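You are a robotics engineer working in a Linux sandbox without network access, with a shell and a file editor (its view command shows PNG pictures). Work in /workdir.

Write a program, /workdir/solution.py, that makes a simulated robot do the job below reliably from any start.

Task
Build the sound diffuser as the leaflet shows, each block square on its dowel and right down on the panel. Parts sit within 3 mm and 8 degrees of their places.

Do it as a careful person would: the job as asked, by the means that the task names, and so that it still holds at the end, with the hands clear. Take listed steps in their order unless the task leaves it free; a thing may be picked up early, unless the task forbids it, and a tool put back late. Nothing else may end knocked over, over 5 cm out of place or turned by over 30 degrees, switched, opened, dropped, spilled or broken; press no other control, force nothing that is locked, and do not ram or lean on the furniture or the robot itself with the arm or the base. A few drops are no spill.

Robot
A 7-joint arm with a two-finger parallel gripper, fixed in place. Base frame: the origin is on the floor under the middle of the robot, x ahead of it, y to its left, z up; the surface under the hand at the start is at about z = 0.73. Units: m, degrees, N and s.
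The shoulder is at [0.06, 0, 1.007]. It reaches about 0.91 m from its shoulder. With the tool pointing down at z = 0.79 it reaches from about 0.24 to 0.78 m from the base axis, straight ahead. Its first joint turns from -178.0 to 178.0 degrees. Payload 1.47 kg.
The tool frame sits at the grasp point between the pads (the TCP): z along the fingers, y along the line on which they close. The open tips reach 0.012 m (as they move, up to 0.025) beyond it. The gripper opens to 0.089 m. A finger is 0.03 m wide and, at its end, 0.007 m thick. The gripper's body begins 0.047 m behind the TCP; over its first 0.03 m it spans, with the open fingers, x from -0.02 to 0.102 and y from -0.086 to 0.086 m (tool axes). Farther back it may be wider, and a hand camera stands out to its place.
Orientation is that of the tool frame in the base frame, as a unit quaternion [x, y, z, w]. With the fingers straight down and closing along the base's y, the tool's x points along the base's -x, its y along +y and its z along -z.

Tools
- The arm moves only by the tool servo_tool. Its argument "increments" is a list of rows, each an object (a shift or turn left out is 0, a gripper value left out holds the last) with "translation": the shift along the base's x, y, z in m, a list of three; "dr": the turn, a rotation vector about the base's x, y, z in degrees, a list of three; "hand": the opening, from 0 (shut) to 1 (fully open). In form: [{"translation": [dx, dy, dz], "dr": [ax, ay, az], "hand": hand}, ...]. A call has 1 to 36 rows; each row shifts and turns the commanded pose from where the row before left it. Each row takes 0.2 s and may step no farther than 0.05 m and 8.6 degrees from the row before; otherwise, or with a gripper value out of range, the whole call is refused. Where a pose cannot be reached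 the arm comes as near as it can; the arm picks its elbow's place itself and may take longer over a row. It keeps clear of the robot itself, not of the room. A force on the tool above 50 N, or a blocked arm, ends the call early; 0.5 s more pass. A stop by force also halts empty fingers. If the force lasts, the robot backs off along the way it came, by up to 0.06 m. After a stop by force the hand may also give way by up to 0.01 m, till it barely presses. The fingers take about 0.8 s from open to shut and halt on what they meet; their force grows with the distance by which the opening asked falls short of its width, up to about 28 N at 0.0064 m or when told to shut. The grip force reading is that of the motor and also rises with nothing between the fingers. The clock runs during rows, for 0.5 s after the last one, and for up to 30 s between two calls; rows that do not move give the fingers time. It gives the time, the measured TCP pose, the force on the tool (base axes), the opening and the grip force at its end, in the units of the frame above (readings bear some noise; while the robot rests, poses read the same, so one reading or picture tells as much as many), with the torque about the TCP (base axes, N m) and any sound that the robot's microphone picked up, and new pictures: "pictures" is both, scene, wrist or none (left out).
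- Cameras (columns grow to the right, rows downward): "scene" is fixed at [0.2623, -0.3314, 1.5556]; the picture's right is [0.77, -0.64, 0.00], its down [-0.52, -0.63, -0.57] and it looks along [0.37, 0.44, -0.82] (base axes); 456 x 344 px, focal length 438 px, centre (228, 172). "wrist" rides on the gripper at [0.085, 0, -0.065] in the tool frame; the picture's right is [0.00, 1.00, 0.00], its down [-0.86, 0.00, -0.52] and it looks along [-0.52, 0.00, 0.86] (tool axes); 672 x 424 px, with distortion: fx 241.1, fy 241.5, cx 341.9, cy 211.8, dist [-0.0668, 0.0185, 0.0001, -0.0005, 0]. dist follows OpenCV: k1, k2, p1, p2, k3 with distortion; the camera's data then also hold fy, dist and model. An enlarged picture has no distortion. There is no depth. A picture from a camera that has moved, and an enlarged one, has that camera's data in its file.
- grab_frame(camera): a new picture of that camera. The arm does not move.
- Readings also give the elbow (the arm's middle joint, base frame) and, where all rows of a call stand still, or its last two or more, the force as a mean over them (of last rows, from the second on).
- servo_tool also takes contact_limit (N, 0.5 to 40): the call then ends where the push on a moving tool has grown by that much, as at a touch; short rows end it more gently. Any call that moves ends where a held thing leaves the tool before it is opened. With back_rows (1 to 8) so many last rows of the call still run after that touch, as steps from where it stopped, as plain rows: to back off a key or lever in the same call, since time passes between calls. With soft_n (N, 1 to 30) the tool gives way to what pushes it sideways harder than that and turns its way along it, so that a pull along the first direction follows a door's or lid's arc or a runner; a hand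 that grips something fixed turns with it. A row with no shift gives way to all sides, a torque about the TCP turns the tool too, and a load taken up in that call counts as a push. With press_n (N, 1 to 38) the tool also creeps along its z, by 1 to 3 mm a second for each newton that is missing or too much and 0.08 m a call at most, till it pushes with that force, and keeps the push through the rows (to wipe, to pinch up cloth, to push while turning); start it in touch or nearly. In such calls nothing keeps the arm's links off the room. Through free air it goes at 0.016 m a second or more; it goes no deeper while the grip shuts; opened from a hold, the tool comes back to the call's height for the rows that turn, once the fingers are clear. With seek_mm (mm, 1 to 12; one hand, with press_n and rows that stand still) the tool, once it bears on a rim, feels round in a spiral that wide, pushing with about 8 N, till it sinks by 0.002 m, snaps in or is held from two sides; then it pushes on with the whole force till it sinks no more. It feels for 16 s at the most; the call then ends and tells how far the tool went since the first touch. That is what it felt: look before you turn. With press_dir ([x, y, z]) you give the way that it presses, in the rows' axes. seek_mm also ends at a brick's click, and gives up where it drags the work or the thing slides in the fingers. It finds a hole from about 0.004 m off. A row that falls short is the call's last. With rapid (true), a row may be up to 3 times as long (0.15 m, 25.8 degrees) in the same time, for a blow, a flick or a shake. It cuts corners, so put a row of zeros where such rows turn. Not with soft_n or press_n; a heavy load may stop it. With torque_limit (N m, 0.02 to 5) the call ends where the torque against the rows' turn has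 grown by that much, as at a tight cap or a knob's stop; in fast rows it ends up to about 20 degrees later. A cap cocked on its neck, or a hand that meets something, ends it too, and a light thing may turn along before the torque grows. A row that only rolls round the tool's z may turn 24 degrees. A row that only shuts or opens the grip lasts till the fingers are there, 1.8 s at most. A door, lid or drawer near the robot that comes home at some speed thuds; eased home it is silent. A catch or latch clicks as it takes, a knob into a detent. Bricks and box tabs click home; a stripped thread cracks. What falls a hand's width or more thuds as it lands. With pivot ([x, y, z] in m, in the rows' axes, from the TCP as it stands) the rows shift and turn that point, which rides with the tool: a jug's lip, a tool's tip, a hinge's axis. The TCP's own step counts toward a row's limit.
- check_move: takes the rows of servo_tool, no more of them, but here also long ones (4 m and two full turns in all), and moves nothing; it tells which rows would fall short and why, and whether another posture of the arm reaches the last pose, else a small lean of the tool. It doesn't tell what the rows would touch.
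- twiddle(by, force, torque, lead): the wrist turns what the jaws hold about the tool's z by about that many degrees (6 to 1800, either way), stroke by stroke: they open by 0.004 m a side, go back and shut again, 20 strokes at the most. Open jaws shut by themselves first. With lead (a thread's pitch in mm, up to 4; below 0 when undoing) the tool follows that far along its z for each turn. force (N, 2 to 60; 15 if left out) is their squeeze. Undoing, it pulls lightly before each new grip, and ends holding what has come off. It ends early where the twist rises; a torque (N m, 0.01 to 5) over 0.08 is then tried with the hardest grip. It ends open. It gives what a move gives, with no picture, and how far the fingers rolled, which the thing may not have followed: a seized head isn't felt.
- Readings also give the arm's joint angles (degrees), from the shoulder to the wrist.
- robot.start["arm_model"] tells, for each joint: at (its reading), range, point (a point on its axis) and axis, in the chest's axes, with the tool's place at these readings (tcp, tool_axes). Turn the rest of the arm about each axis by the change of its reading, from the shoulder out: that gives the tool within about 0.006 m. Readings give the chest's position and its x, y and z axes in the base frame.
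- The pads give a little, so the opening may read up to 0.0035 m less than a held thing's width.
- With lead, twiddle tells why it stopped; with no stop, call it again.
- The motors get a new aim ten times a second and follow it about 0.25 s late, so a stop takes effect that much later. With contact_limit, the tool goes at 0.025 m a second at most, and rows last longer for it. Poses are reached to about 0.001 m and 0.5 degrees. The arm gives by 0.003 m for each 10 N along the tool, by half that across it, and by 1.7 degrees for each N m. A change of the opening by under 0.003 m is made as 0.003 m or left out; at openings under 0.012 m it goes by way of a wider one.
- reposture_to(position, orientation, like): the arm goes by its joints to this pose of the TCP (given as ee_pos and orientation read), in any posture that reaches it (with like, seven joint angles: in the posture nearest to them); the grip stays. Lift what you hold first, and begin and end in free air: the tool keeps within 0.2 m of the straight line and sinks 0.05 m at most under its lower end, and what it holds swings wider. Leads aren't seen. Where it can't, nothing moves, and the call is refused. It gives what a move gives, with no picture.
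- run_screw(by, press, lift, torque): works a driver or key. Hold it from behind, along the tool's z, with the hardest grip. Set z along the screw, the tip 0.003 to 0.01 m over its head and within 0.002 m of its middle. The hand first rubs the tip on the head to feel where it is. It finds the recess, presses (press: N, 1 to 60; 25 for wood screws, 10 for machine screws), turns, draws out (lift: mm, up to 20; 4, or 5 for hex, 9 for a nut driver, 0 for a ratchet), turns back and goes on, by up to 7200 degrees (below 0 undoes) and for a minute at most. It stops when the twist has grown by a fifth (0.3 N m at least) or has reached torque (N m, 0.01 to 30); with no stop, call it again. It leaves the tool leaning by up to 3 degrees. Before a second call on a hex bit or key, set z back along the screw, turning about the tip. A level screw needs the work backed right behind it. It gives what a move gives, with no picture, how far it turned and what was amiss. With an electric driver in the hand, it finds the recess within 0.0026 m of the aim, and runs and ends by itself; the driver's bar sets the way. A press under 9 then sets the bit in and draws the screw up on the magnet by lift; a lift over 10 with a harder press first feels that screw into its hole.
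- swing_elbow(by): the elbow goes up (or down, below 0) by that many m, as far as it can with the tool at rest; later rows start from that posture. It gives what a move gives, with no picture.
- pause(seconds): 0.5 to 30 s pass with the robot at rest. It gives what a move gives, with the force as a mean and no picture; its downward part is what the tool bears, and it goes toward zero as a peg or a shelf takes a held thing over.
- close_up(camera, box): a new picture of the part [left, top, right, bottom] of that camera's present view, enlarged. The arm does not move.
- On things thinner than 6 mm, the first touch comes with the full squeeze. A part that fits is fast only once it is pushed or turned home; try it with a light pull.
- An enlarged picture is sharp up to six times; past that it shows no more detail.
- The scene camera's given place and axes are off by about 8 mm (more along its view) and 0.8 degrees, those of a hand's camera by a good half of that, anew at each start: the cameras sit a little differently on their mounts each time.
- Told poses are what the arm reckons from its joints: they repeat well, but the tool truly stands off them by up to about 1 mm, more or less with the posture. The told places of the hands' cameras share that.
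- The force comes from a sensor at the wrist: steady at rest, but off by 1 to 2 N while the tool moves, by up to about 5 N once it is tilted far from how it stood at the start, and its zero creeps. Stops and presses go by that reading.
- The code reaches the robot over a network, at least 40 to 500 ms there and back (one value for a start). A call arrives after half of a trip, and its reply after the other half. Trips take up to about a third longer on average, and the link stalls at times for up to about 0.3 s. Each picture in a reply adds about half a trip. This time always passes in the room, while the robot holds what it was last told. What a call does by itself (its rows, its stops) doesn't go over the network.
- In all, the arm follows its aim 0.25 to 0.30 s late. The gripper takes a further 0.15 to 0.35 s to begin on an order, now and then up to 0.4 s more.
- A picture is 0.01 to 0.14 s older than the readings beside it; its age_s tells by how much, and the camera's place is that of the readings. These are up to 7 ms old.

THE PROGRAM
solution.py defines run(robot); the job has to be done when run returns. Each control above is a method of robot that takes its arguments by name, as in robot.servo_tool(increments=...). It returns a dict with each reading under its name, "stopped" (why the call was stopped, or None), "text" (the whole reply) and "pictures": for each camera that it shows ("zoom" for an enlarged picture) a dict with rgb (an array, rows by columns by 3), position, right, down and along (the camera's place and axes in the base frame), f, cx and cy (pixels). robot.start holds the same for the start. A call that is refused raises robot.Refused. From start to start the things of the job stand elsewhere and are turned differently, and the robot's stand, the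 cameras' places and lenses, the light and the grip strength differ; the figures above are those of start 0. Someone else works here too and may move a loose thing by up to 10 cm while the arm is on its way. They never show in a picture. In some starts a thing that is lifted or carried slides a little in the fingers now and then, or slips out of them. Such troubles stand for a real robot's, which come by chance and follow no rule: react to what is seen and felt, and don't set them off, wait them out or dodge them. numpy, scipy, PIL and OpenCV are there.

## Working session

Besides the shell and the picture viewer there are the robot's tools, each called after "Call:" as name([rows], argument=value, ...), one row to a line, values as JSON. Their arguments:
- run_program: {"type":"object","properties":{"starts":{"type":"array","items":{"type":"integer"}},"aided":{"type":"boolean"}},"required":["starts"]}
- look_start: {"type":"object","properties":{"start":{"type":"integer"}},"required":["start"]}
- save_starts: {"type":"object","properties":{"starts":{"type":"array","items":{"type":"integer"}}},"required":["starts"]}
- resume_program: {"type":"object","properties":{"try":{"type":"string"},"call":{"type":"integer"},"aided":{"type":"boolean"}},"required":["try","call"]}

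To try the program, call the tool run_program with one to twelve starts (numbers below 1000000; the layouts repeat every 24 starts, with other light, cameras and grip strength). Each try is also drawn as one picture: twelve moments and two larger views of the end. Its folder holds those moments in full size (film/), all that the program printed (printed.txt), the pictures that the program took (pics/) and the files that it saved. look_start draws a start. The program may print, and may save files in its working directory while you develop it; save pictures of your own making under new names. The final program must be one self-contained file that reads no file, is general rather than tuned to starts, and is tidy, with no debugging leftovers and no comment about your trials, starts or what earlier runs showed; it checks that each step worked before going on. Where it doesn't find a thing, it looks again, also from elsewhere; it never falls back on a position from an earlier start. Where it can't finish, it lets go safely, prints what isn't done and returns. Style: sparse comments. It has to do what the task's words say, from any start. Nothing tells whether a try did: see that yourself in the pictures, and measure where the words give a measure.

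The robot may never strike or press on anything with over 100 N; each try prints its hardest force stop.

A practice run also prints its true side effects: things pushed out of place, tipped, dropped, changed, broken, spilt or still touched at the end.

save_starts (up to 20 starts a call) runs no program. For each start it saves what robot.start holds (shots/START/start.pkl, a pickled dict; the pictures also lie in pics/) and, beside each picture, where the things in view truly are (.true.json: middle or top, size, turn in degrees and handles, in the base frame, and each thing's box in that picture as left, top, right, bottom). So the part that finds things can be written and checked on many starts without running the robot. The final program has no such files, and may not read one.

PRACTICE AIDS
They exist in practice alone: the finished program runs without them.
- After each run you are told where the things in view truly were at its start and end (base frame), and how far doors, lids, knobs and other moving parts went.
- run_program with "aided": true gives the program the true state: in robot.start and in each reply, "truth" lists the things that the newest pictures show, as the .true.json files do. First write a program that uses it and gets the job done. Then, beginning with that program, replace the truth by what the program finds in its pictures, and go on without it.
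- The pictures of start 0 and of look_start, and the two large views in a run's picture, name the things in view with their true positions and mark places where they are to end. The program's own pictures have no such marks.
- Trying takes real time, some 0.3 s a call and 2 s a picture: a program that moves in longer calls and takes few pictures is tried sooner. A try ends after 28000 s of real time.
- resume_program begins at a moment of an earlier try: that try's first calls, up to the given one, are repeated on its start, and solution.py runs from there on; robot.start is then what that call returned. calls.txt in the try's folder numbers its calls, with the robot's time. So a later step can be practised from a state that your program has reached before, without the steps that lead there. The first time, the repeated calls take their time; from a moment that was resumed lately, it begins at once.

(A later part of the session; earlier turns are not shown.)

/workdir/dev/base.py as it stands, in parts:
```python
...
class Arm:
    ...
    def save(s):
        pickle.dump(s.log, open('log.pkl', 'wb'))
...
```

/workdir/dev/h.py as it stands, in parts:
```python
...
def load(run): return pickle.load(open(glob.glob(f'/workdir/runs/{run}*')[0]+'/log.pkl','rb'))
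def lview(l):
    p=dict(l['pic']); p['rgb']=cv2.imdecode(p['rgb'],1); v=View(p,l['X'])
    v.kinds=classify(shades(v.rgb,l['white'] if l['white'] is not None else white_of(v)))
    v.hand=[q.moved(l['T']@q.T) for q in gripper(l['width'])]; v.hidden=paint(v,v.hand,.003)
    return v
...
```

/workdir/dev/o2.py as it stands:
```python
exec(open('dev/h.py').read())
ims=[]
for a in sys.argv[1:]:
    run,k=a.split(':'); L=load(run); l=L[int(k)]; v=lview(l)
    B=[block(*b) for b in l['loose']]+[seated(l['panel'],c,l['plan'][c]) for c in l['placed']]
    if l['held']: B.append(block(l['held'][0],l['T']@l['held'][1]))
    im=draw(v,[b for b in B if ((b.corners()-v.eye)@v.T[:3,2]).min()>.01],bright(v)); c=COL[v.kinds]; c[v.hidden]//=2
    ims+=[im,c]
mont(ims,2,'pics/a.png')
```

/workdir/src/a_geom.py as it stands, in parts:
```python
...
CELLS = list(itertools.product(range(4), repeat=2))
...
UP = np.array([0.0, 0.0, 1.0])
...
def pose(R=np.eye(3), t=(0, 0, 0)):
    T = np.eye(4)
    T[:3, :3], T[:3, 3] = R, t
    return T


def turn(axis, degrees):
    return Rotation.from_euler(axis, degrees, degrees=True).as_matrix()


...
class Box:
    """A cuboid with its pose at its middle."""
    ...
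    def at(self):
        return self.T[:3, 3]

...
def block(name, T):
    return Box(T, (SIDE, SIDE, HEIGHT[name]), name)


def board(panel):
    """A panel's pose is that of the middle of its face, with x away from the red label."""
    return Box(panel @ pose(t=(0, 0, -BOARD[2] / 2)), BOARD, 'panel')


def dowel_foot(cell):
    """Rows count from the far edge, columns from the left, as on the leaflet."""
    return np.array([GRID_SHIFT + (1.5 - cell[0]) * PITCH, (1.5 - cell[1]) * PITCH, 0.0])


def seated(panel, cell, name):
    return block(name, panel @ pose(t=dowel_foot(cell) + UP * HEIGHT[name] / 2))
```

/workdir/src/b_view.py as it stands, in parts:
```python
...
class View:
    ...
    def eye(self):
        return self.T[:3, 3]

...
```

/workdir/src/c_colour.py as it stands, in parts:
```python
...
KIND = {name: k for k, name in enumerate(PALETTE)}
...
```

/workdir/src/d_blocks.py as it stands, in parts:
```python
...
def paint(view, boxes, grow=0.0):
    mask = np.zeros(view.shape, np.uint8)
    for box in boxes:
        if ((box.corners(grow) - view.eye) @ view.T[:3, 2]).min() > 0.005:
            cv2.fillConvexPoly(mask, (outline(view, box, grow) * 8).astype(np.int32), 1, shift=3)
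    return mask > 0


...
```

View /workdir/pics/a.png

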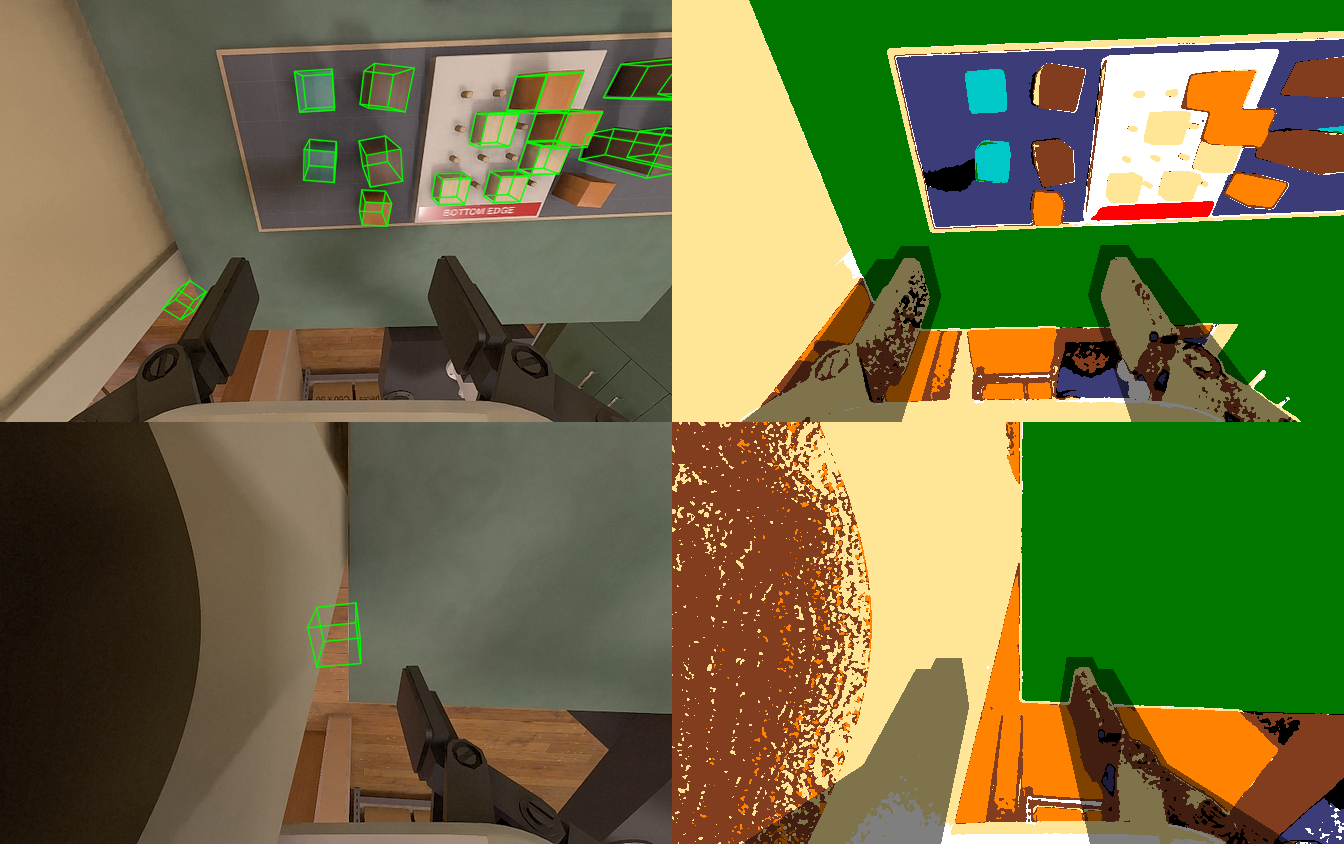

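View /workdir/runs/016_start7/film.png

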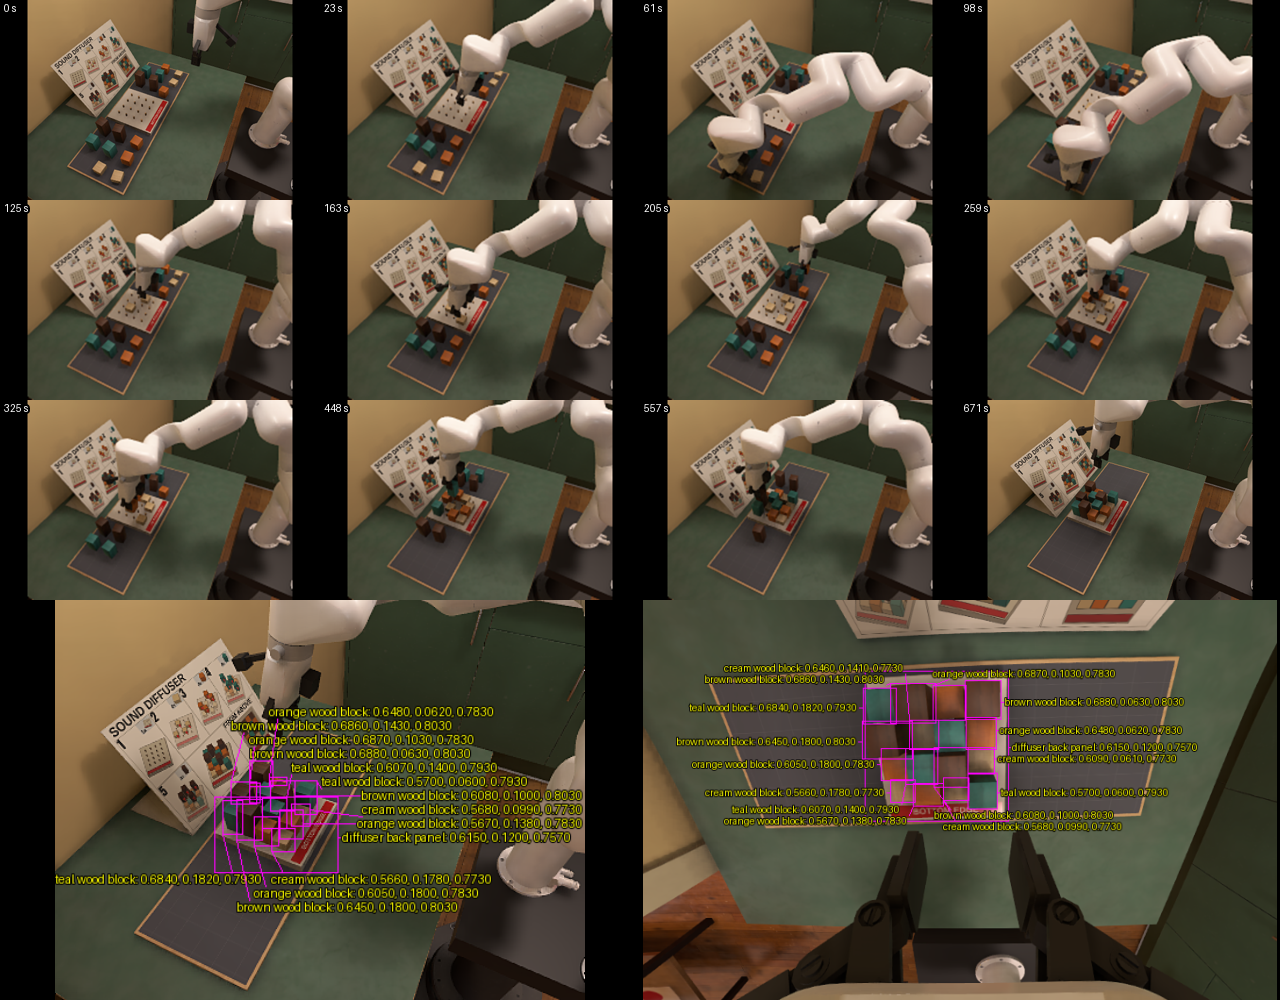

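```bash
cd /workdir; for s in 0 3 25 7; do grep -h "hold change" runs/016_start$s/out.txt | tr -d '[]' | awk -v s=$s '{if (($3>1.5||$3<-1.5)||($5>1.5||$5<-1.5)||($7>1.5||$7<-1.5)||$10<0.85) print s,$0}'; done; sed -n 278,284p runs/016_start0/out.txt | cut -c1-100; sed -n 252,256p runs/016_start25/out.txt | cut -c1-100; sed -n 170,172p runs/016_start7/out.txt | cut -c1-100; grep -B8 "INSERT F" runs/016_start0/out.txt | cut -c1-200
```

```text
0     hold change  2.78 -0.32 -0.1   0.22 -0.09  0.06 share 1.0
0     hold change  0.59 -0.49 -5.38  0.31 -0.4   0.07 share 0.8368794326241135
3     hold change  0.02  1.3  -5.14  0.02 -6.07  0.04 share 0.9629629629629629
3     hold change  0.53  0.32 -4.08 -0.04 -0.46 -0.06 share 1.0
3     hold change  4.35  0.69  0.06 -0.11 -0.44 -0.04 share 0.912
7     hold change  0.13 -0.46 -4.91  0.17 -0.39  0.11 share 0.9154929577464789
    grip teal [ 751.3 -160.   772. ] yaw -12.2 lean 8 depth 16.5 w 0.06 cost 2.21
  [199] t365.6 move [ 749.1 -159.5  873.9] err [-0.15  0.03 -0.53  0.18  0.02 -0.22] J [-5, 48, -14,
  [200] picture #47 pick
    update 7 -> 7 gone [] new []
    refine teal [ 0.74 -0.16  0.77] [-5.99 -0.88  0.    0.   -0.    0.23] 0.39285714285714285
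    grip teal [ 745.3 -159.6  772. ] yaw -12.0 lean 4 depth 16.5 w 0.06 cost 1.87
    grip teal [ 745.3 -159.6  772. ] yaw -12.0 lean 4 depth 16.5 w 0.06 cost 1.87
  [178] t372.5 move [ 706.7 -269.6  864.2] err [-0.42  0.32  0.22 -0.05  0.43 -0.17] J [-9, 54, -26,
  [179] picture #43 pick
    update 8 -> 8 gone [] new []
    refine teal [ 0.7  -0.27  0.77] [-1.    9.51  0.    0.   -0.    2.12] 0.35714285714285715
    grip teal [ 698.  -268.5  771.7] yaw -11.4 lean 4 depth 26.0 w 0.06 cost 1.39
  [122] t234.5 move [527.1 356.4 864.2] err [ 0.49  0.43  0.23  0.03 -0.13 -0.19] J [51, 27, -15, 10
  [123] picture #31 pick
    update 11 -> 11 gone [('orange', [0.555, -0.029, 0.762])] new [('orange', [0.337, 0.629, 0.762])
    hold change [ 2.78 -0.32 -0.1   0.22 -0.09  0.06] share 1.0
  [213] t383.5 move [701.   60.4 887.7] err [ 0.28  0.72 -0.31 -0.11 -0.28  0.08] J [14, 36, -12, 82, 7, 59, 2] F [0.2, 0.0, -0.8] w 0.0381  CL
  [215] picture #52 measure_hold
    hold change [-0.08 -0.28 -0.36  0.15 -0.14  0.06] share 1.0
  [216] picture #53 measure_panel
    panel change [ 0.33  0.07  0.16  0.   -0.01  0.02] share 1.0
  [217] t386.3 move [701.5  60.8 885.2] err [ 0.08  0.25 -0.24  0.04 -0.41  0.11] J [14, 36, -12, 82, 7, 58, 2] F [0.2, 0.0, -0.6] w 0.0381  
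  [218] t387.5 move [701.5  60.8 853.2] err [ 0.58  0.15 26.06  0.04 -0.41  0.11] J [14, 36, -12, 83, 7, 58, 2] F [0.1, -0.1, 0.0] w 0.0381 stopped in row 3: the force on the tool changed by as much a
    INSERT False [ 0.58  0.15 44.06]
  [219] t388.9 move [701.5  60.9 890.2] err [ 0.46  0.3   0.46 -0.2   0.02  0.08] J [15, 36, -12, 81, 7, 60, 2] F [0.2, 0.0, -0.6] w 0.0381  
  [221] picture #54 measure_hold
    hold change [ 0.12  0.07  0.    0.   -0.2   0.03] share 0.9512195121951219
  [222] picture #55 measure_panel
    panel change [ 0.2   0.29  0.29  0.   -0.01  0.01] share 1.0
  [223] t391.6 move [701.8  61.1 885.4] err [0.44 0.13 0.13 0.05 0.07 0.02] J [14, 36, -12, 81, 7, 60, 2] F [0.0, 0.1, -0.7] w 0.0381  
  [224] t392.9 move [701.8  61.1 853.4] err [ 1.04  0.13 26.23  0.05  0.07  0.02] J [14, 37, -12, 81, 7, 59, 2] F [0.1, 0.1, 0.0] w 0.0381 stopped in row 4: the force on the tool changed by as much as
    INSERT False [ 1.04  0.13 44.23]
```

```bash
cd /workdir; python3 dev/o2.py 016_start0:47 016_start25:43 016_start7:31; sed -n '/picture #55/,/PLACED/p' runs/016_start0/out.txt | cut -c1-170 | tail -14
```

```text
    INSERT False [ 1.04  0.13 44.23]
  [225] t394.3 move [701.9  61.1 890.4] err [ 0.05  0.2  -0.17  0.04  0.06  0.02] J [14, 36, -12, 81, 7, 60, 2] F [0.2, 0.0, -0.7] w 0.0381  
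  [227] picture #56 measure_hold
    hold change [-0.33  0.18  0.04  0.05  0.05  0.05] share 0.967479674796748
  [228] picture #57 measure_panel
    panel change [-0.28  0.24  0.18  0.   -0.01 -0.03] share 1.0
  [229] t397.0 move [700.   61.1 885.2] err [ 0.24 -0.15 -0.03  0.1   0.13  0.1 ] J [14, 36, -12, 82, 7, 60, 2] F [-0.1, 0.0, -0.7] w 0.0381  
  [230] t399.6 move [700.   61.1 853.2] err [ 0.14 -0.05 -0.03  0.1   0.13  0.1 ] J [14, 38, -11, 84, 8, 55, 2] F [0.1, -0.1, -0.6] w 0.0381  CL
  [231] t404.4 move [700.   61.1 835.2] err [0.84 0.15 0.37 0.1  0.13 0.1 ] J [14, 39, -11, 85, 8, 53, 2] F [1.4, -0.2, -0.9] w 0.0381  CL
  [232] press [-0.   -0.12 -0.  ] [ 0.5  0.1 -1.1] [-0.5, -0.2, 5.8] 
    INSERT True [ 1.34  0.25 -0.73]
  [233] jaws 0.046 0.046 0.1 [0.1, -0.1, -0.2]
  [234] t411.9 move [701.3  61.4 874.5] err [-1.1 -0.7 -4.4  0.   0.   0. ] J [14, 37, -11, 83, 7, 57, 2] F [0.0, 0.0, -0.4] w 0.046  
PLACED (1, 2) teal cpu 26.1
```

View /workdir/pics/a.png

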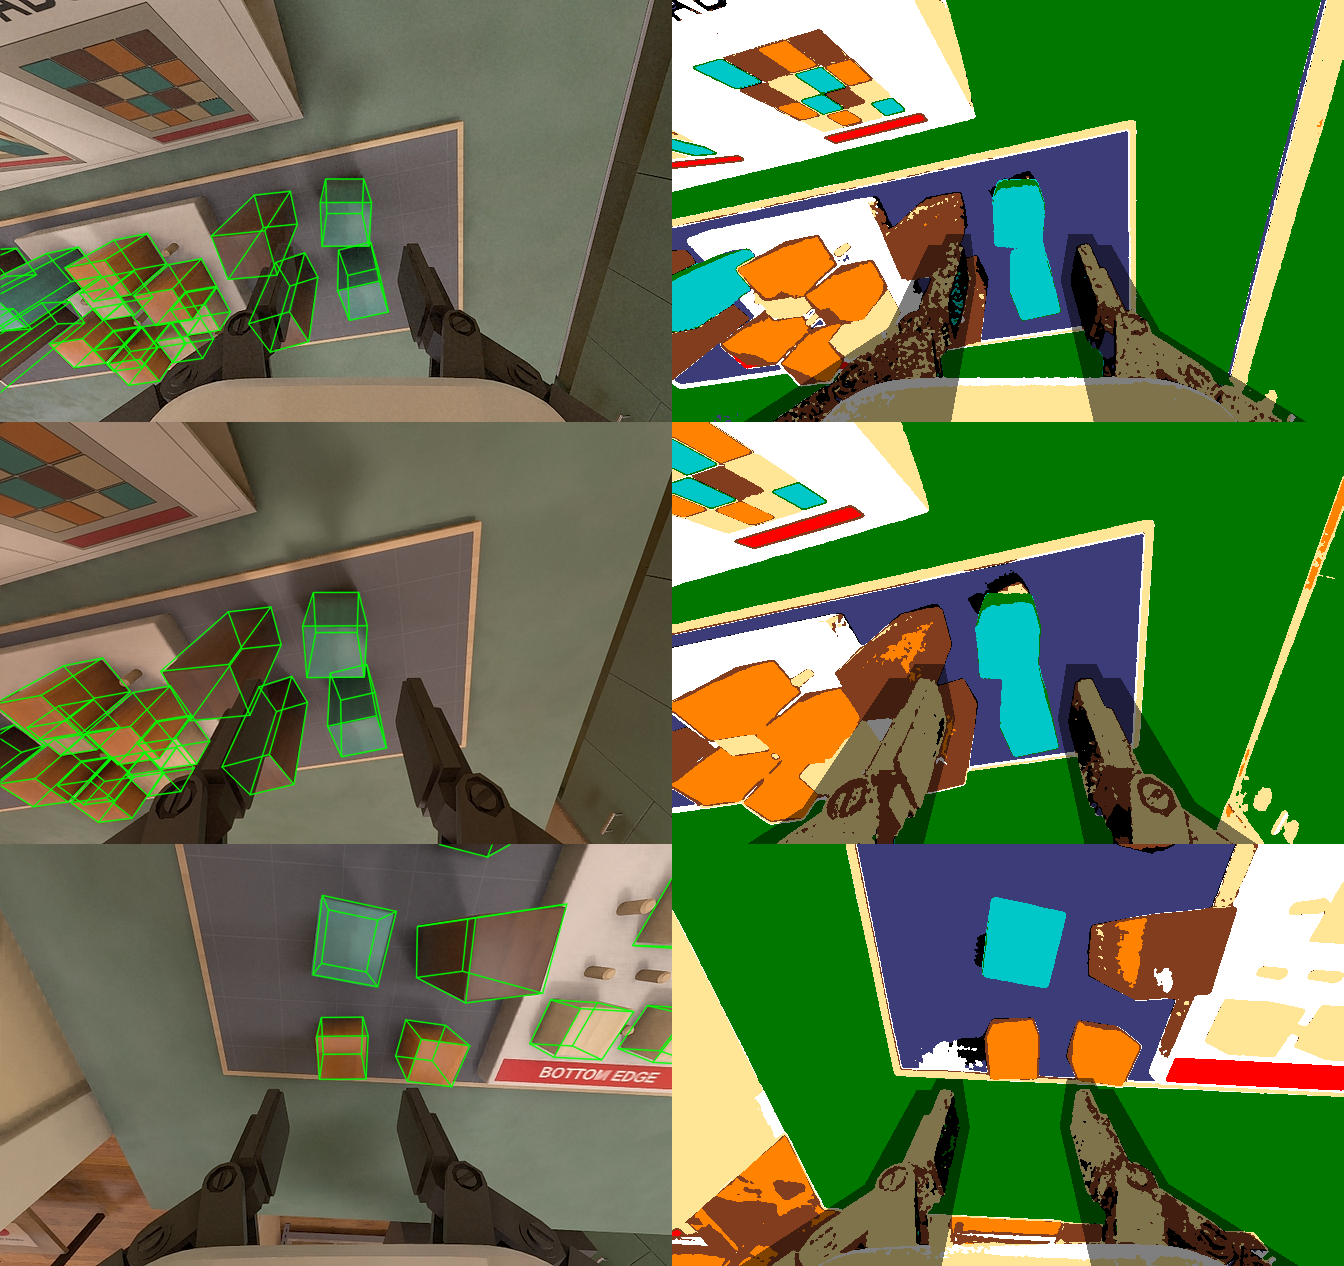

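```bash
cd /workdir
cat > dev/pal.py <<'E'
exec(open('/workdir/dev/h.py').read())
import os
rng=np.random.default_rng(0)
def labels(l,v):
    P=l['panel']; lab=np.full(v.shape,-1)
    tb=[t for t in l['truth'] if 'block' in t['name']]
    B=[]
    for b in [block(*b) for b in l['loose']]+[seated(P,c,l['plan'][c]) for c in l['placed']]+([block(l['held'][0],l['T']@l['held'][1])] if l['held'] else []):
        m=[t for t in tb if np.linalg.norm(t['centre']-b.at)<.0045 and t['name'].startswith(b.name)]
        B.append((b,bool(m)))
    ghosts=[Box(pose(t=t['centre']),[.1,.1,.1]) for t in tb if not any(ok and np.linalg.norm(t['centre']-b.at)<.0045 for b,ok in B)]
    lab[paint(v,[Box(P@pose(t=(-.005,0,-.03)),(.4,.84,.001))])]=KIND['table']
    lab[paint(v,[Box(P@pose(t=(0,0,-.025)),(.285,.785,.012))])]=-1
    lab[paint(v,[Box(P@pose(t=(0,0,-.022)),(.22,.72,.001))])]=KIND['mat']
    lab[paint(v,[board(P)],.003)]=-1
    lab[paint(v,[Box(P@pose(t=(.014,0,0)),(.186,.194,.0002))])]=KIND['white']
    lab[paint(v,[Box(P@pose(t=dowel_foot(c)+UP*.007),(.012,.012,.018)) for c in CELLS])]=-1
    lab[paint(v,[Box(P@pose(t=(-.095,y,0)),(.018,.025,.0002)) for y in (-.08,.08)])]=KIND['red']
    lab[paint(v,[Box(P@pose(turn('y',30),(.15,0,-.03))@pose(t=(.02,0,.2)),(.04,.6,.4))])]=-1
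    for b,ok in sorted(B,key=lambda b:-np.linalg.norm(b[0].at[:2]-v.eye[:2])):
        lab[paint(v,[b],.003)]=-1
        if ok: lab[paint(v,[b],-.003)]=KIND[b.name]
    lab[paint(v,ghosts)]=-1
    lab[v.hidden]=-1
    if l['held']:
        b=B[-1][0]
        if B[-1][1]: lab[paint(v,[b],-.002)]=KIND[b.name]
    return lab
if __name__=='__main__':
  for run in sys.argv[1:]:
    run=glob.glob(f'/workdir/runs/{run}*')
    for r in run:
        name=os.path.basename(r); out=f'/workdir/dev/pal_{name}.npy'
        if os.path.exists(out): continue
        L=load(name); rows=[]
        for k,l in enumerate(L):
            if l['panel'] is None or not l['loose'] or not l['truth'] or l['tag']=='measure_hold' and k%4: continue
            v=lview(l); lab=labels(l,v); rgb=cv2.GaussianBlur(v.rgb,(0,0),1)/l['white']
            for c in range(8):
                ij=np.argwhere(lab==c)
                if len(ij)<200: continue
                ij=ij[rng.choice(len(ij),min(150,len(ij)//20))]
                rows.append(np.c_[rgb[ij[:,0],ij[:,1]],np.full(len(ij),c),np.full(len(ij),k),v.kinds[ij[:,0],ij[:,1]],np.full(len(ij),l['tag']=='measure_hold')])
        R=np.concatenate(rows).astype(np.float32); np.save(out,R)
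        print(name,L[-1]['white'],[round(float(np.mean(R[R[:,3]==c,5]==c)),2) for c in range(8)])
        for c in (4,5,6):
            m=[np.median(R[(R[:,3]==c)&(R[:,4]==k),1]) for k in np.unique(R[R[:,3]==c,4])]; print('   ',list(KIND)[c],np.percentile(m,[0,10,50,90,100]))
E
python3 dev/pal.py 016
```

```text
016_start3 [218.06 197.25 185.  ] [0.98, 0.94, 0.96, 0.96, 0.95, 0.92, 0.98, 0.98]
    mat [0.19 0.21 0.27 0.34 0.36]
    table [0.32 0.37 0.44 0.5  0.54]
    white [0.35 0.63 0.72 0.87 0.98]
016_start25 [223.62 176.69 148.69] [0.97, 0.97, 0.94, 0.86, 0.95, 0.91, 0.97, 0.98]
    mat [0.18 0.2  0.27 0.35 0.39]
    table [0.27 0.36 0.44 0.5  0.52]
    white [0.29 0.55 0.66 0.86 0.95]
016_start7 [196.19 169.84 152.03] [0.98, 0.97, 0.96, 0.94, 0.94, 0.93, 0.99, 0.97]
    mat [0.18 0.24 0.29 0.38 0.41]
    table [0.33 0.39 0.47 0.53 0.56]
    white [0.58 0.65 0.79 0.99 1.02]
016_start0 [241.19 207.38 185.62] [0.98, 0.93, 0.95, 0.96, 0.95, 0.87, 0.98, 0.97]
    mat [0.17 0.2  0.27 0.33 0.35]
    table [0.3  0.35 0.42 0.48 0.51]
    white [0.39 0.56 0.65 0.85 0.94]
```

```bash
cd /workdir; ls; wc -l src/*.py dev/*.py; cat build.sh
```

```text
build.sh
dev
pics
runs
shots
solution.py
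src
start0
  131 src/a_geom.py
  206 src/b_view.py
   66 src/c_colour.py
  127 src/d_blocks.py
  126 src/e_arm.py
  366 src/f_job.py
   89 dev/ba.py
   42 dev/base.py
   40 dev/c1.py
   10 dev/c2.py
   36 dev/d1.py
   72 dev/debug.py
   42 dev/dw.py
   26 dev/dw2.py
   13 dev/dw3.py
    5 dev/ed.py
   11 dev/g1.py
   31 dev/h.py
    8 dev/m1.py
   11 dev/mont.py
   14 dev/o1.py
    9 dev/o2.py
   18 dev/p1.py
   47 dev/pal.py
   26 dev/t1.py
   14 dev/t2.py
    7 dev/t3.py
   17 dev/t4.py
   13 dev/t5.py
   11 dev/v1.py
   47 dev/x_force.py
   42 dev/x_tol.py
 1723 total
#!/bin/sh
cd /workdir
cat src/*.py > solution.py
[ "$1" = final ] || cat dev/debug.py $1 >> solution.py
python3 -c "import ast;ast.parse(open('solution.py').read())"
```

```bash
cd /workdir; cat src/a_geom.py src/b_view.py
```

```text
"""Builds the sound diffuser: reads the leaflet's plan, then sets the blocks on their dowels, shortest first."""
import collections
import functools
import itertools

import cv2
import numpy as np
from scipy.optimize import least_squares, linear_sum_assignment
from scipy.spatial.transform import Rotation

SIDE = 0.038
HEIGHT = {'cream': 0.025, 'orange': 0.045, 'teal': 0.065, 'brown': 0.085}  # in the leaflet's order
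BOARD = np.array([0.224, 0.200, 0.022])
STRIP = (-0.107, -0.083, 0.096)  # the red label: near edge, far edge, half width
PITCH, GRID_SHIFT, DOWEL = 0.0395, 0.012, 0.015
CELLS = list(itertools.product(range(4), repeat=2))
TABLE_Z = 0.73
BLOCK_ROUND, BOARD_ROUND = 0.0007, 0.0015
UP = np.array([0.0, 0.0, 1.0])
DEG = np.pi / 180


# ---------------------------------------------------------------- geometry

def pose(R=np.eye(3), t=(0, 0, 0)):
    T = np.eye(4)
    T[:3, :3], T[:3, 3] = R, t
    return T


def turn(axis, degrees):
    return Rotation.from_euler(axis, degrees, degrees=True).as_matrix()


def level(x, y, z, yaw):
    return pose(turn('z', yaw), (x, y, z))


def shifted(T, by):
    return pose(T[:3, :3], T[:3, 3] + by)


def twist(x):
    return pose(Rotation.from_rotvec(x[3:]).as_matrix(), x[:3])


def untwist(T):
    return np.r_[T[:3, 3], Rotation.from_matrix(T[:3, :3]).as_rotvec()]


def inv(T):
    return pose(T[:3, :3].T, -T[:3, :3].T @ T[:3, 3])


def between(start, end, part):
    return start @ twist(untwist(inv(start) @ end) * part)


def apply(T, points):
    return np.asarray(points, float) @ T[:3, :3].T + T[:3, 3]


def unit(v):
    return v / np.maximum(np.linalg.norm(v, axis=-1, keepdims=True), 1e-12)


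def yaw_of(T):
    return np.arctan2(T[1, 0], T[0, 0]) / DEG


def wrap(degrees, period=360):
    return (degrees + period / 2) % period - period / 2


def spread(mm, degrees):
    """Standard deviations of a pose."""
    return np.r_[np.ones(3) * mm / 1000, np.ones(3) * degrees * DEG]


SIGNS = np.array(list(itertools.product((-1, 1), repeat=3)))


class Box:
    """A cuboid with its pose at its middle."""

    def __init__(self, T, size, name=None):
        self.T, self.size, self.name = T, np.array(size, float), name

    @property
    def at(self):
        return self.T[:3, 3]

    def corners(self, grow=0.0):
        return apply(self.T, SIGNS * (self.size / 2 + grow))

    def moved(self, T):
        return Box(T, self.size, self.name)

    def distance(self, points):
        q = np.abs(apply(inv(self.T), points)) - self.size / 2
        return np.linalg.norm(np.maximum(q, 0), axis=-1) + np.minimum(q.max(-1), 0)

    def hides(self, eye, points, grow=0.0):
        """Whether the box lies between the eye and each point."""
        back = inv(self.T)
        o = apply(back, eye)
        d = apply(back, points) - o
        d = np.where(np.abs(d) < 1e-9, 1e-9, d)
        half = self.size / 2 + grow
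        a, b = (-half - o) / d, (half - o) / d
        enter, leave = np.minimum(a, b).max(-1), np.maximum(a, b).min(-1)
        return (enter < leave) & (enter < 1) & (leave > 0)


def block(name, T):
    return Box(T, (SIDE, SIDE, HEIGHT[name]), name)


def board(panel):
    """A panel's pose is that of the middle of its face, with x away from the red label."""
    return Box(panel @ pose(t=(0, 0, -BOARD[2] / 2)), BOARD, 'panel')


def dowel_foot(cell):
    """Rows count from the far edge, columns from the left, as on the leaflet."""
    return np.array([GRID_SHIFT + (1.5 - cell[0]) * PITCH, (1.5 - cell[1]) * PITCH, 0.0])


def seated(panel, cell, name):
    return block(name, panel @ pose(t=dowel_foot(cell) + UP * HEIGHT[name] / 2))


# ---------------------------------------------------------------- pictures and edge fitting

def told_pose(picture):
    axes = np.array([picture['right'], picture['down'], picture['along']]).T
    return pose(Rotation.from_matrix(axes).as_matrix(), picture['position'])


class View:
    """An undistorted picture, with the camera's corrected pose."""

    def __init__(self, picture, correction=np.eye(4)):
        self.rgb = picture['rgb'].astype(np.float32)
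        self.shape = self.rgb.shape[:2]
        self.f = picture['f']
        self.centre = np.array([picture['cx'], picture['cy']]) - 0.5
        self.told = told_pose(picture)
        self.T = self.told @ correction

    @property
    def eye(self):
        return self.T[:3, 3]

    def project(self, points):
        q = (np.asarray(points) - self.eye) @ self.T[:3, :3]
        return q[..., :2] / np.maximum(q[..., 2:], 1e-3) * self.f + self.centre

    def on_plane(self, uv, z):
        q = (np.asarray(uv, float) - self.centre) / self.f
        rays = np.concatenate([q, np.ones_like(q[..., :1])], -1) @ self.T[:3, :3].T
        return self.eye + rays * (z - self.eye[2]) / np.minimum(rays[..., 2:], -1e-3)

    def contains(self, uv, margin=0):
        return ((uv >= margin) & (uv <= np.array(self.shape[::-1]) - 1 - margin)).all(-1)


def sample(image, uv):
    """Interpolated values at a two-dimensional array of pixel places; 0 outside."""
    return cv2.remap(image, np.ascontiguousarray(uv, np.float32), None, cv2.INTER_LINEAR)


def box_edges(box, eye, radius, spacing, creases=False):
    """Points on the outline of a rounded box, in its frame, with the way along the edge and the way outward."""
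    o = apply(inv(box.T), eye)
    half = box.size / 2 - radius
    found = []
    for k, si, sj in itertools.product(range(3), (-1, 1), (-1, 1)):
        i, j = (k + 1) % 3, (k + 2) % 3
        faces = int(si * o[i] > box.size[i] / 2) + int(sj * o[j] > box.size[j] / 2)
        if faces == 0 or faces == 2 and not creases:
            continue
        n = max(3, int(box.size[k] / spacing))
        p, along, out = np.zeros((3, n, 3))
        p[:, i], p[:, j], p[:, k] = si * half[i], sj * half[j], np.linspace(-1, 1, n) * (half[k] - 0.003)
        along[:, k], out[:, i], out[:, j] = 1, si, sj
        if faces == 1:
            across = unit(np.cross(along, p - o))
            out = across * np.sign((across * out).sum(1, keepdims=True))
        found.append((p + radius * unit(out), along, unit(out), np.full(n, faces == 2)))
    return [np.concatenate(part) for part in zip(*found)]


def rim_edges(panel, view):
    """Points on the edges of the panel, with their noise in pixels; outward leads from white to dark."""
    p, along, out, crease = box_edges(board(panel), view.eye, BOARD_ROUND, 0.004, creases=True)
    p = p - UP * BOARD[2] / 2
    top, foot = (view.project(apply(panel, p * (1, 1, 0) - UP * z)) for z in (0, BOARD[2]))
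    way = unit(view.project(apply(panel, (p + along * 1e-3) * (1, 1, 0))) - top)
    side = np.abs((foot - top)[:, 0] * way[:, 1] - (foot - top)[:, 1] * way[:, 0])
    facing = crease | (p[:, 2] < -BOARD[2] / 2)
    # The two edges of a side face that shows as a narrow strip are hard to tell apart.
    noise = np.where(facing, np.where(side < 5, 6.0, 1.5), 0.7)
    return [part[along[:, 2] == 0] for part in (p, along, out, noise)]


def label_edges():
    near, far, half = STRIP
    p = np.array([(x, y, 0.0003) for x in (near, far) for y in np.arange(0.003 - half, half, 0.004)])
    return p, np.tile((0, 1, 0), (len(p), 1)), np.sign((near + far) / 2 - p) * (1, 0, 0), np.full(len(p), 1.2)


STEP = 0.5  # px between the samples of a profile


def profiles(view, image, T, p, along, out, reach):
    """The image across each edge point, running outward; also the points' pixels and normals."""
    uv = view.project(apply(T, p))
    tangent = unit(view.project(apply(T, p + along * 1e-4)) - uv)
    normal = np.c_[tangent[:, 1], -tangent[:, 0]]
    normal *= np.sign(((view.project(apply(T, p + out * 1e-4)) - uv) * normal).sum(1, keepdims=True))
    s = np.arange(-round((reach + 3) / STEP), round((reach + 3) / STEP) + 1) * STEP
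    line = uv[:, None] + normal[:, None] * s[:, None]
    values = np.mean([sample(image, line + tangent[:, None] * k) for k in (-3, -1.5, 0, 1.5, 3)], 0)
    return values, s, uv, normal, view.contains(line[:, 0], 3) & view.contains(line[:, -1], 3)


def slope(values, sigma=1.0):
    """Change per pixel along each profile."""
    x = np.arange(-6, 7) * STEP
    kernel = x * np.exp(-x ** 2 / (2 * sigma ** 2))
    return cv2.filter2D(values, -1, (kernel / (kernel @ x))[None], borderType=cv2.BORDER_REPLICATE)


def peaks(response, s, reach, allowed=True):
    """Place and height of each row's best peak within reach."""
    inner = response[:, 1:-1]
    top = (inner >= response[:, :-2]) & (inner > response[:, 2:]) & ((np.abs(s) <= reach) & allowed)[..., 1:-1]
    worth = np.where(top, inner * (1 - 0.4 * (s[1:-1] / reach) ** 2), 0)
    k = worth.argmax(1) + 1
    a, b, c = (response[np.arange(len(k)), k + d] for d in (-1, 0, 1))
    return s[k] + STEP * (a - c) / np.minimum(2 * (a - 2 * b + c), -1e-9), np.where(worth.max(1) > 0, b, 0)


def solve_pose(view, T, p, pixel, normal, noise, prior, sigma):
    """Robust fit of a pose to edge points. Returns it, its information matrix and the misses in pixels."""
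    for _ in range(8):
        to_camera = inv(view.T) @ T
        q = apply(to_camera, p)
        miss = ((q[:, :2] / q[:, 2:] * view.f + view.centre - pixel) * normal).sum(1)
        g = np.c_[normal, -(normal * q[:, :2]).sum(1) / q[:, 2]] * view.f / q[:, 2:] @ to_camera[:3, :3]
        J = np.c_[g, np.cross(p, g)]
        scale = max(0.4, 2 * np.median(np.abs(miss))) if len(p) else 1
        w = 1 / noise ** 2 / (1 + (miss / scale) ** 2)
        info = J.T @ (J * w[:, None])
        off = untwist(inv(prior) @ T)
        T = T @ twist(-np.linalg.solve(info + np.diag(sigma ** -2.0), J.T @ (w * miss) + off / sigma ** 2))
    return T, info, miss


def visible(view, points, boxes, grow=0.002):
    seen = np.ones(len(points), bool)
    for box in boxes:
        seen &= ~box.hides(view.eye, points, grow)
    return seen


def fit_panel(view, prior, sigma, in_front=(), slack=0.004):
    """Returns the panel's pose, its information matrix, and the share of the edges in sight that agree."""
    image = (view.rgb @ np.float32([0, 0.3, 0.7]) / 255) ** 1.8
    T, info, share = prior, np.zeros((6, 6)), 0.0
    first = slack * view.f / np.linalg.norm(prior[:3, 3] - view.eye)
    for reach in np.geomspace(max(first, 2.5), 2.5, 4):
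        parts = [rim_edges(T, view)] + [label_edges()] * bool(reach < 5)
        p, along, out, noise = (np.concatenate(part) for part in zip(*parts))
        values, s, uv, normal, ok = profiles(view, image, T, p, along, out, reach)
        ok &= visible(view, apply(T, p), in_front)
        offset, height = peaks(-slope(values), s, reach)
        good = ok & (height > 0.06 * values.max(1)) & (values.max(1) > 0.45 * np.percentile(values.max(1), 80))
        if good.sum() < 15:
            return prior, np.zeros((6, 6)), 0.0
        pixel = uv + normal * offset[:, None]
        T, info, miss = solve_pose(view, T, p[good], pixel[good], normal[good], noise[good], prior, sigma)
        share = ((np.abs(miss) < 0.8) & (noise[good] < 1.5)).sum() / max((ok & (noise < 1.5)).sum(), 40)
    return T, info, share


def white_of(view):
    """The colour of the white things in the picture: the panel and the leaflet."""
    small = cv2.resize(view.rgb, None, fx=0.25, fy=0.25, interpolation=cv2.INTER_AREA).reshape(-1, 3)
    return np.median(small[small[:, 2] >= np.percentile(small[:, 2], 95)], axis=0)


def find_panel(view, z, near=None):
    """Matches the panel's white margin and red label to the picture. Returns the pose and a match from 0 to 1."""
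    cell, pad = 0.003, 58
    x, y, radius = (0.62, 0.1, 0.55) if near is None else (*near[:2, 3], 0.03)
    span = np.arange(-int(radius / cell) - pad, int(radius / cell) + pad + 1) * cell
    xs, ys = np.meshgrid(x + span, y + span, indexing='ij')
    image = cv2.GaussianBlur(view.rgb / white_of(view).astype(np.float32), (0, 0), 1)
    r, g, b = np.moveaxis(sample(image, view.project(np.dstack([xs, ys, np.full_like(xs, z)]))), 2, 0)
    maps = np.dstack([np.clip((b - 0.35) / 0.3, 0, 1), np.clip((r - 2 * g + b) / (r + 0.05) * 3 - 0.3, 0, 1)])
    grid = np.stack(np.meshgrid(*[np.arange(-pad, pad + 1) * cell] * 2, indexing='ij'), -1)
    best = (0.0, None)
    for yaw in np.arange(-180, 180, 3) if near is None else yaw_of(near) + np.arange(-3, 4, 1.5):
        u, v = np.moveaxis(grid @ turn('z', yaw)[:2, :2], 2, 0)
        outside = np.maximum(np.abs(u) - BOARD[0] / 2, np.abs(v) - BOARD[1] / 2)
        margin = (outside < 0) & (outside > -0.015) & (u > STRIP[1])
        around = (outside > 0) & (outside < 0.015)
        label = (u > STRIP[0]) & (u < STRIP[1]) & (np.abs(v) < STRIP[2])
        template = np.dstack([0.7 * (margin / margin.sum() - around / around.sum()), 0.3 * label / label.sum()])
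        _, match, _, (j, i) = cv2.minMaxLoc(cv2.matchTemplate(maps, template.astype(np.float32), cv2.TM_CCORR))
        if best[1] is None or match > best[0]:
            best = match, level(xs[i + pad, 0], ys[0, j + pad], z, yaw)
    return best[1], best[0]


def sight_panel(view, near):
    """Fits the panel where its pose is known only to a centimetre or two."""
    guess = max((find_panel(view, near[2, 3] + dz, near) for dz in (0, -0.007, 0.007, -0.014, 0.014)), key=lambda g: g[1])
    return fit_panel(view, guess[0], spread(20, 2), slack=0.005)


def calibrate(sightings, panel, height_mm):
    """The camera's correction and the panel's pose, from (told camera pose, panel as seen, information)."""
    weights = [np.linalg.inv(np.linalg.cholesky(np.linalg.inv(info + np.diag(spread(20, 2) ** -2.0))
                                                + np.diag(spread(0.4, 0.1) ** 2))) for _, _, info in sightings]

    def misses(x):
        back = inv(panel @ twist(x[6:]))
        seen = [w @ untwist(back @ told @ twist(x[:6]) @ T) for (told, T, _), w in zip(sightings, weights)]
        return np.concatenate(seen + [x[:6] / spread(np.array([5, 5, 10]), 0.5),
                                      x[6:] / spread(np.array([30, 30, height_mm]), np.array([0.2, 0.2, 10]))])

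    x = least_squares(misses, np.zeros(12), x_scale=1e-3, loss='soft_l1', f_scale=2).x
    return twist(x[:6]), panel @ twist(x[6:])
```

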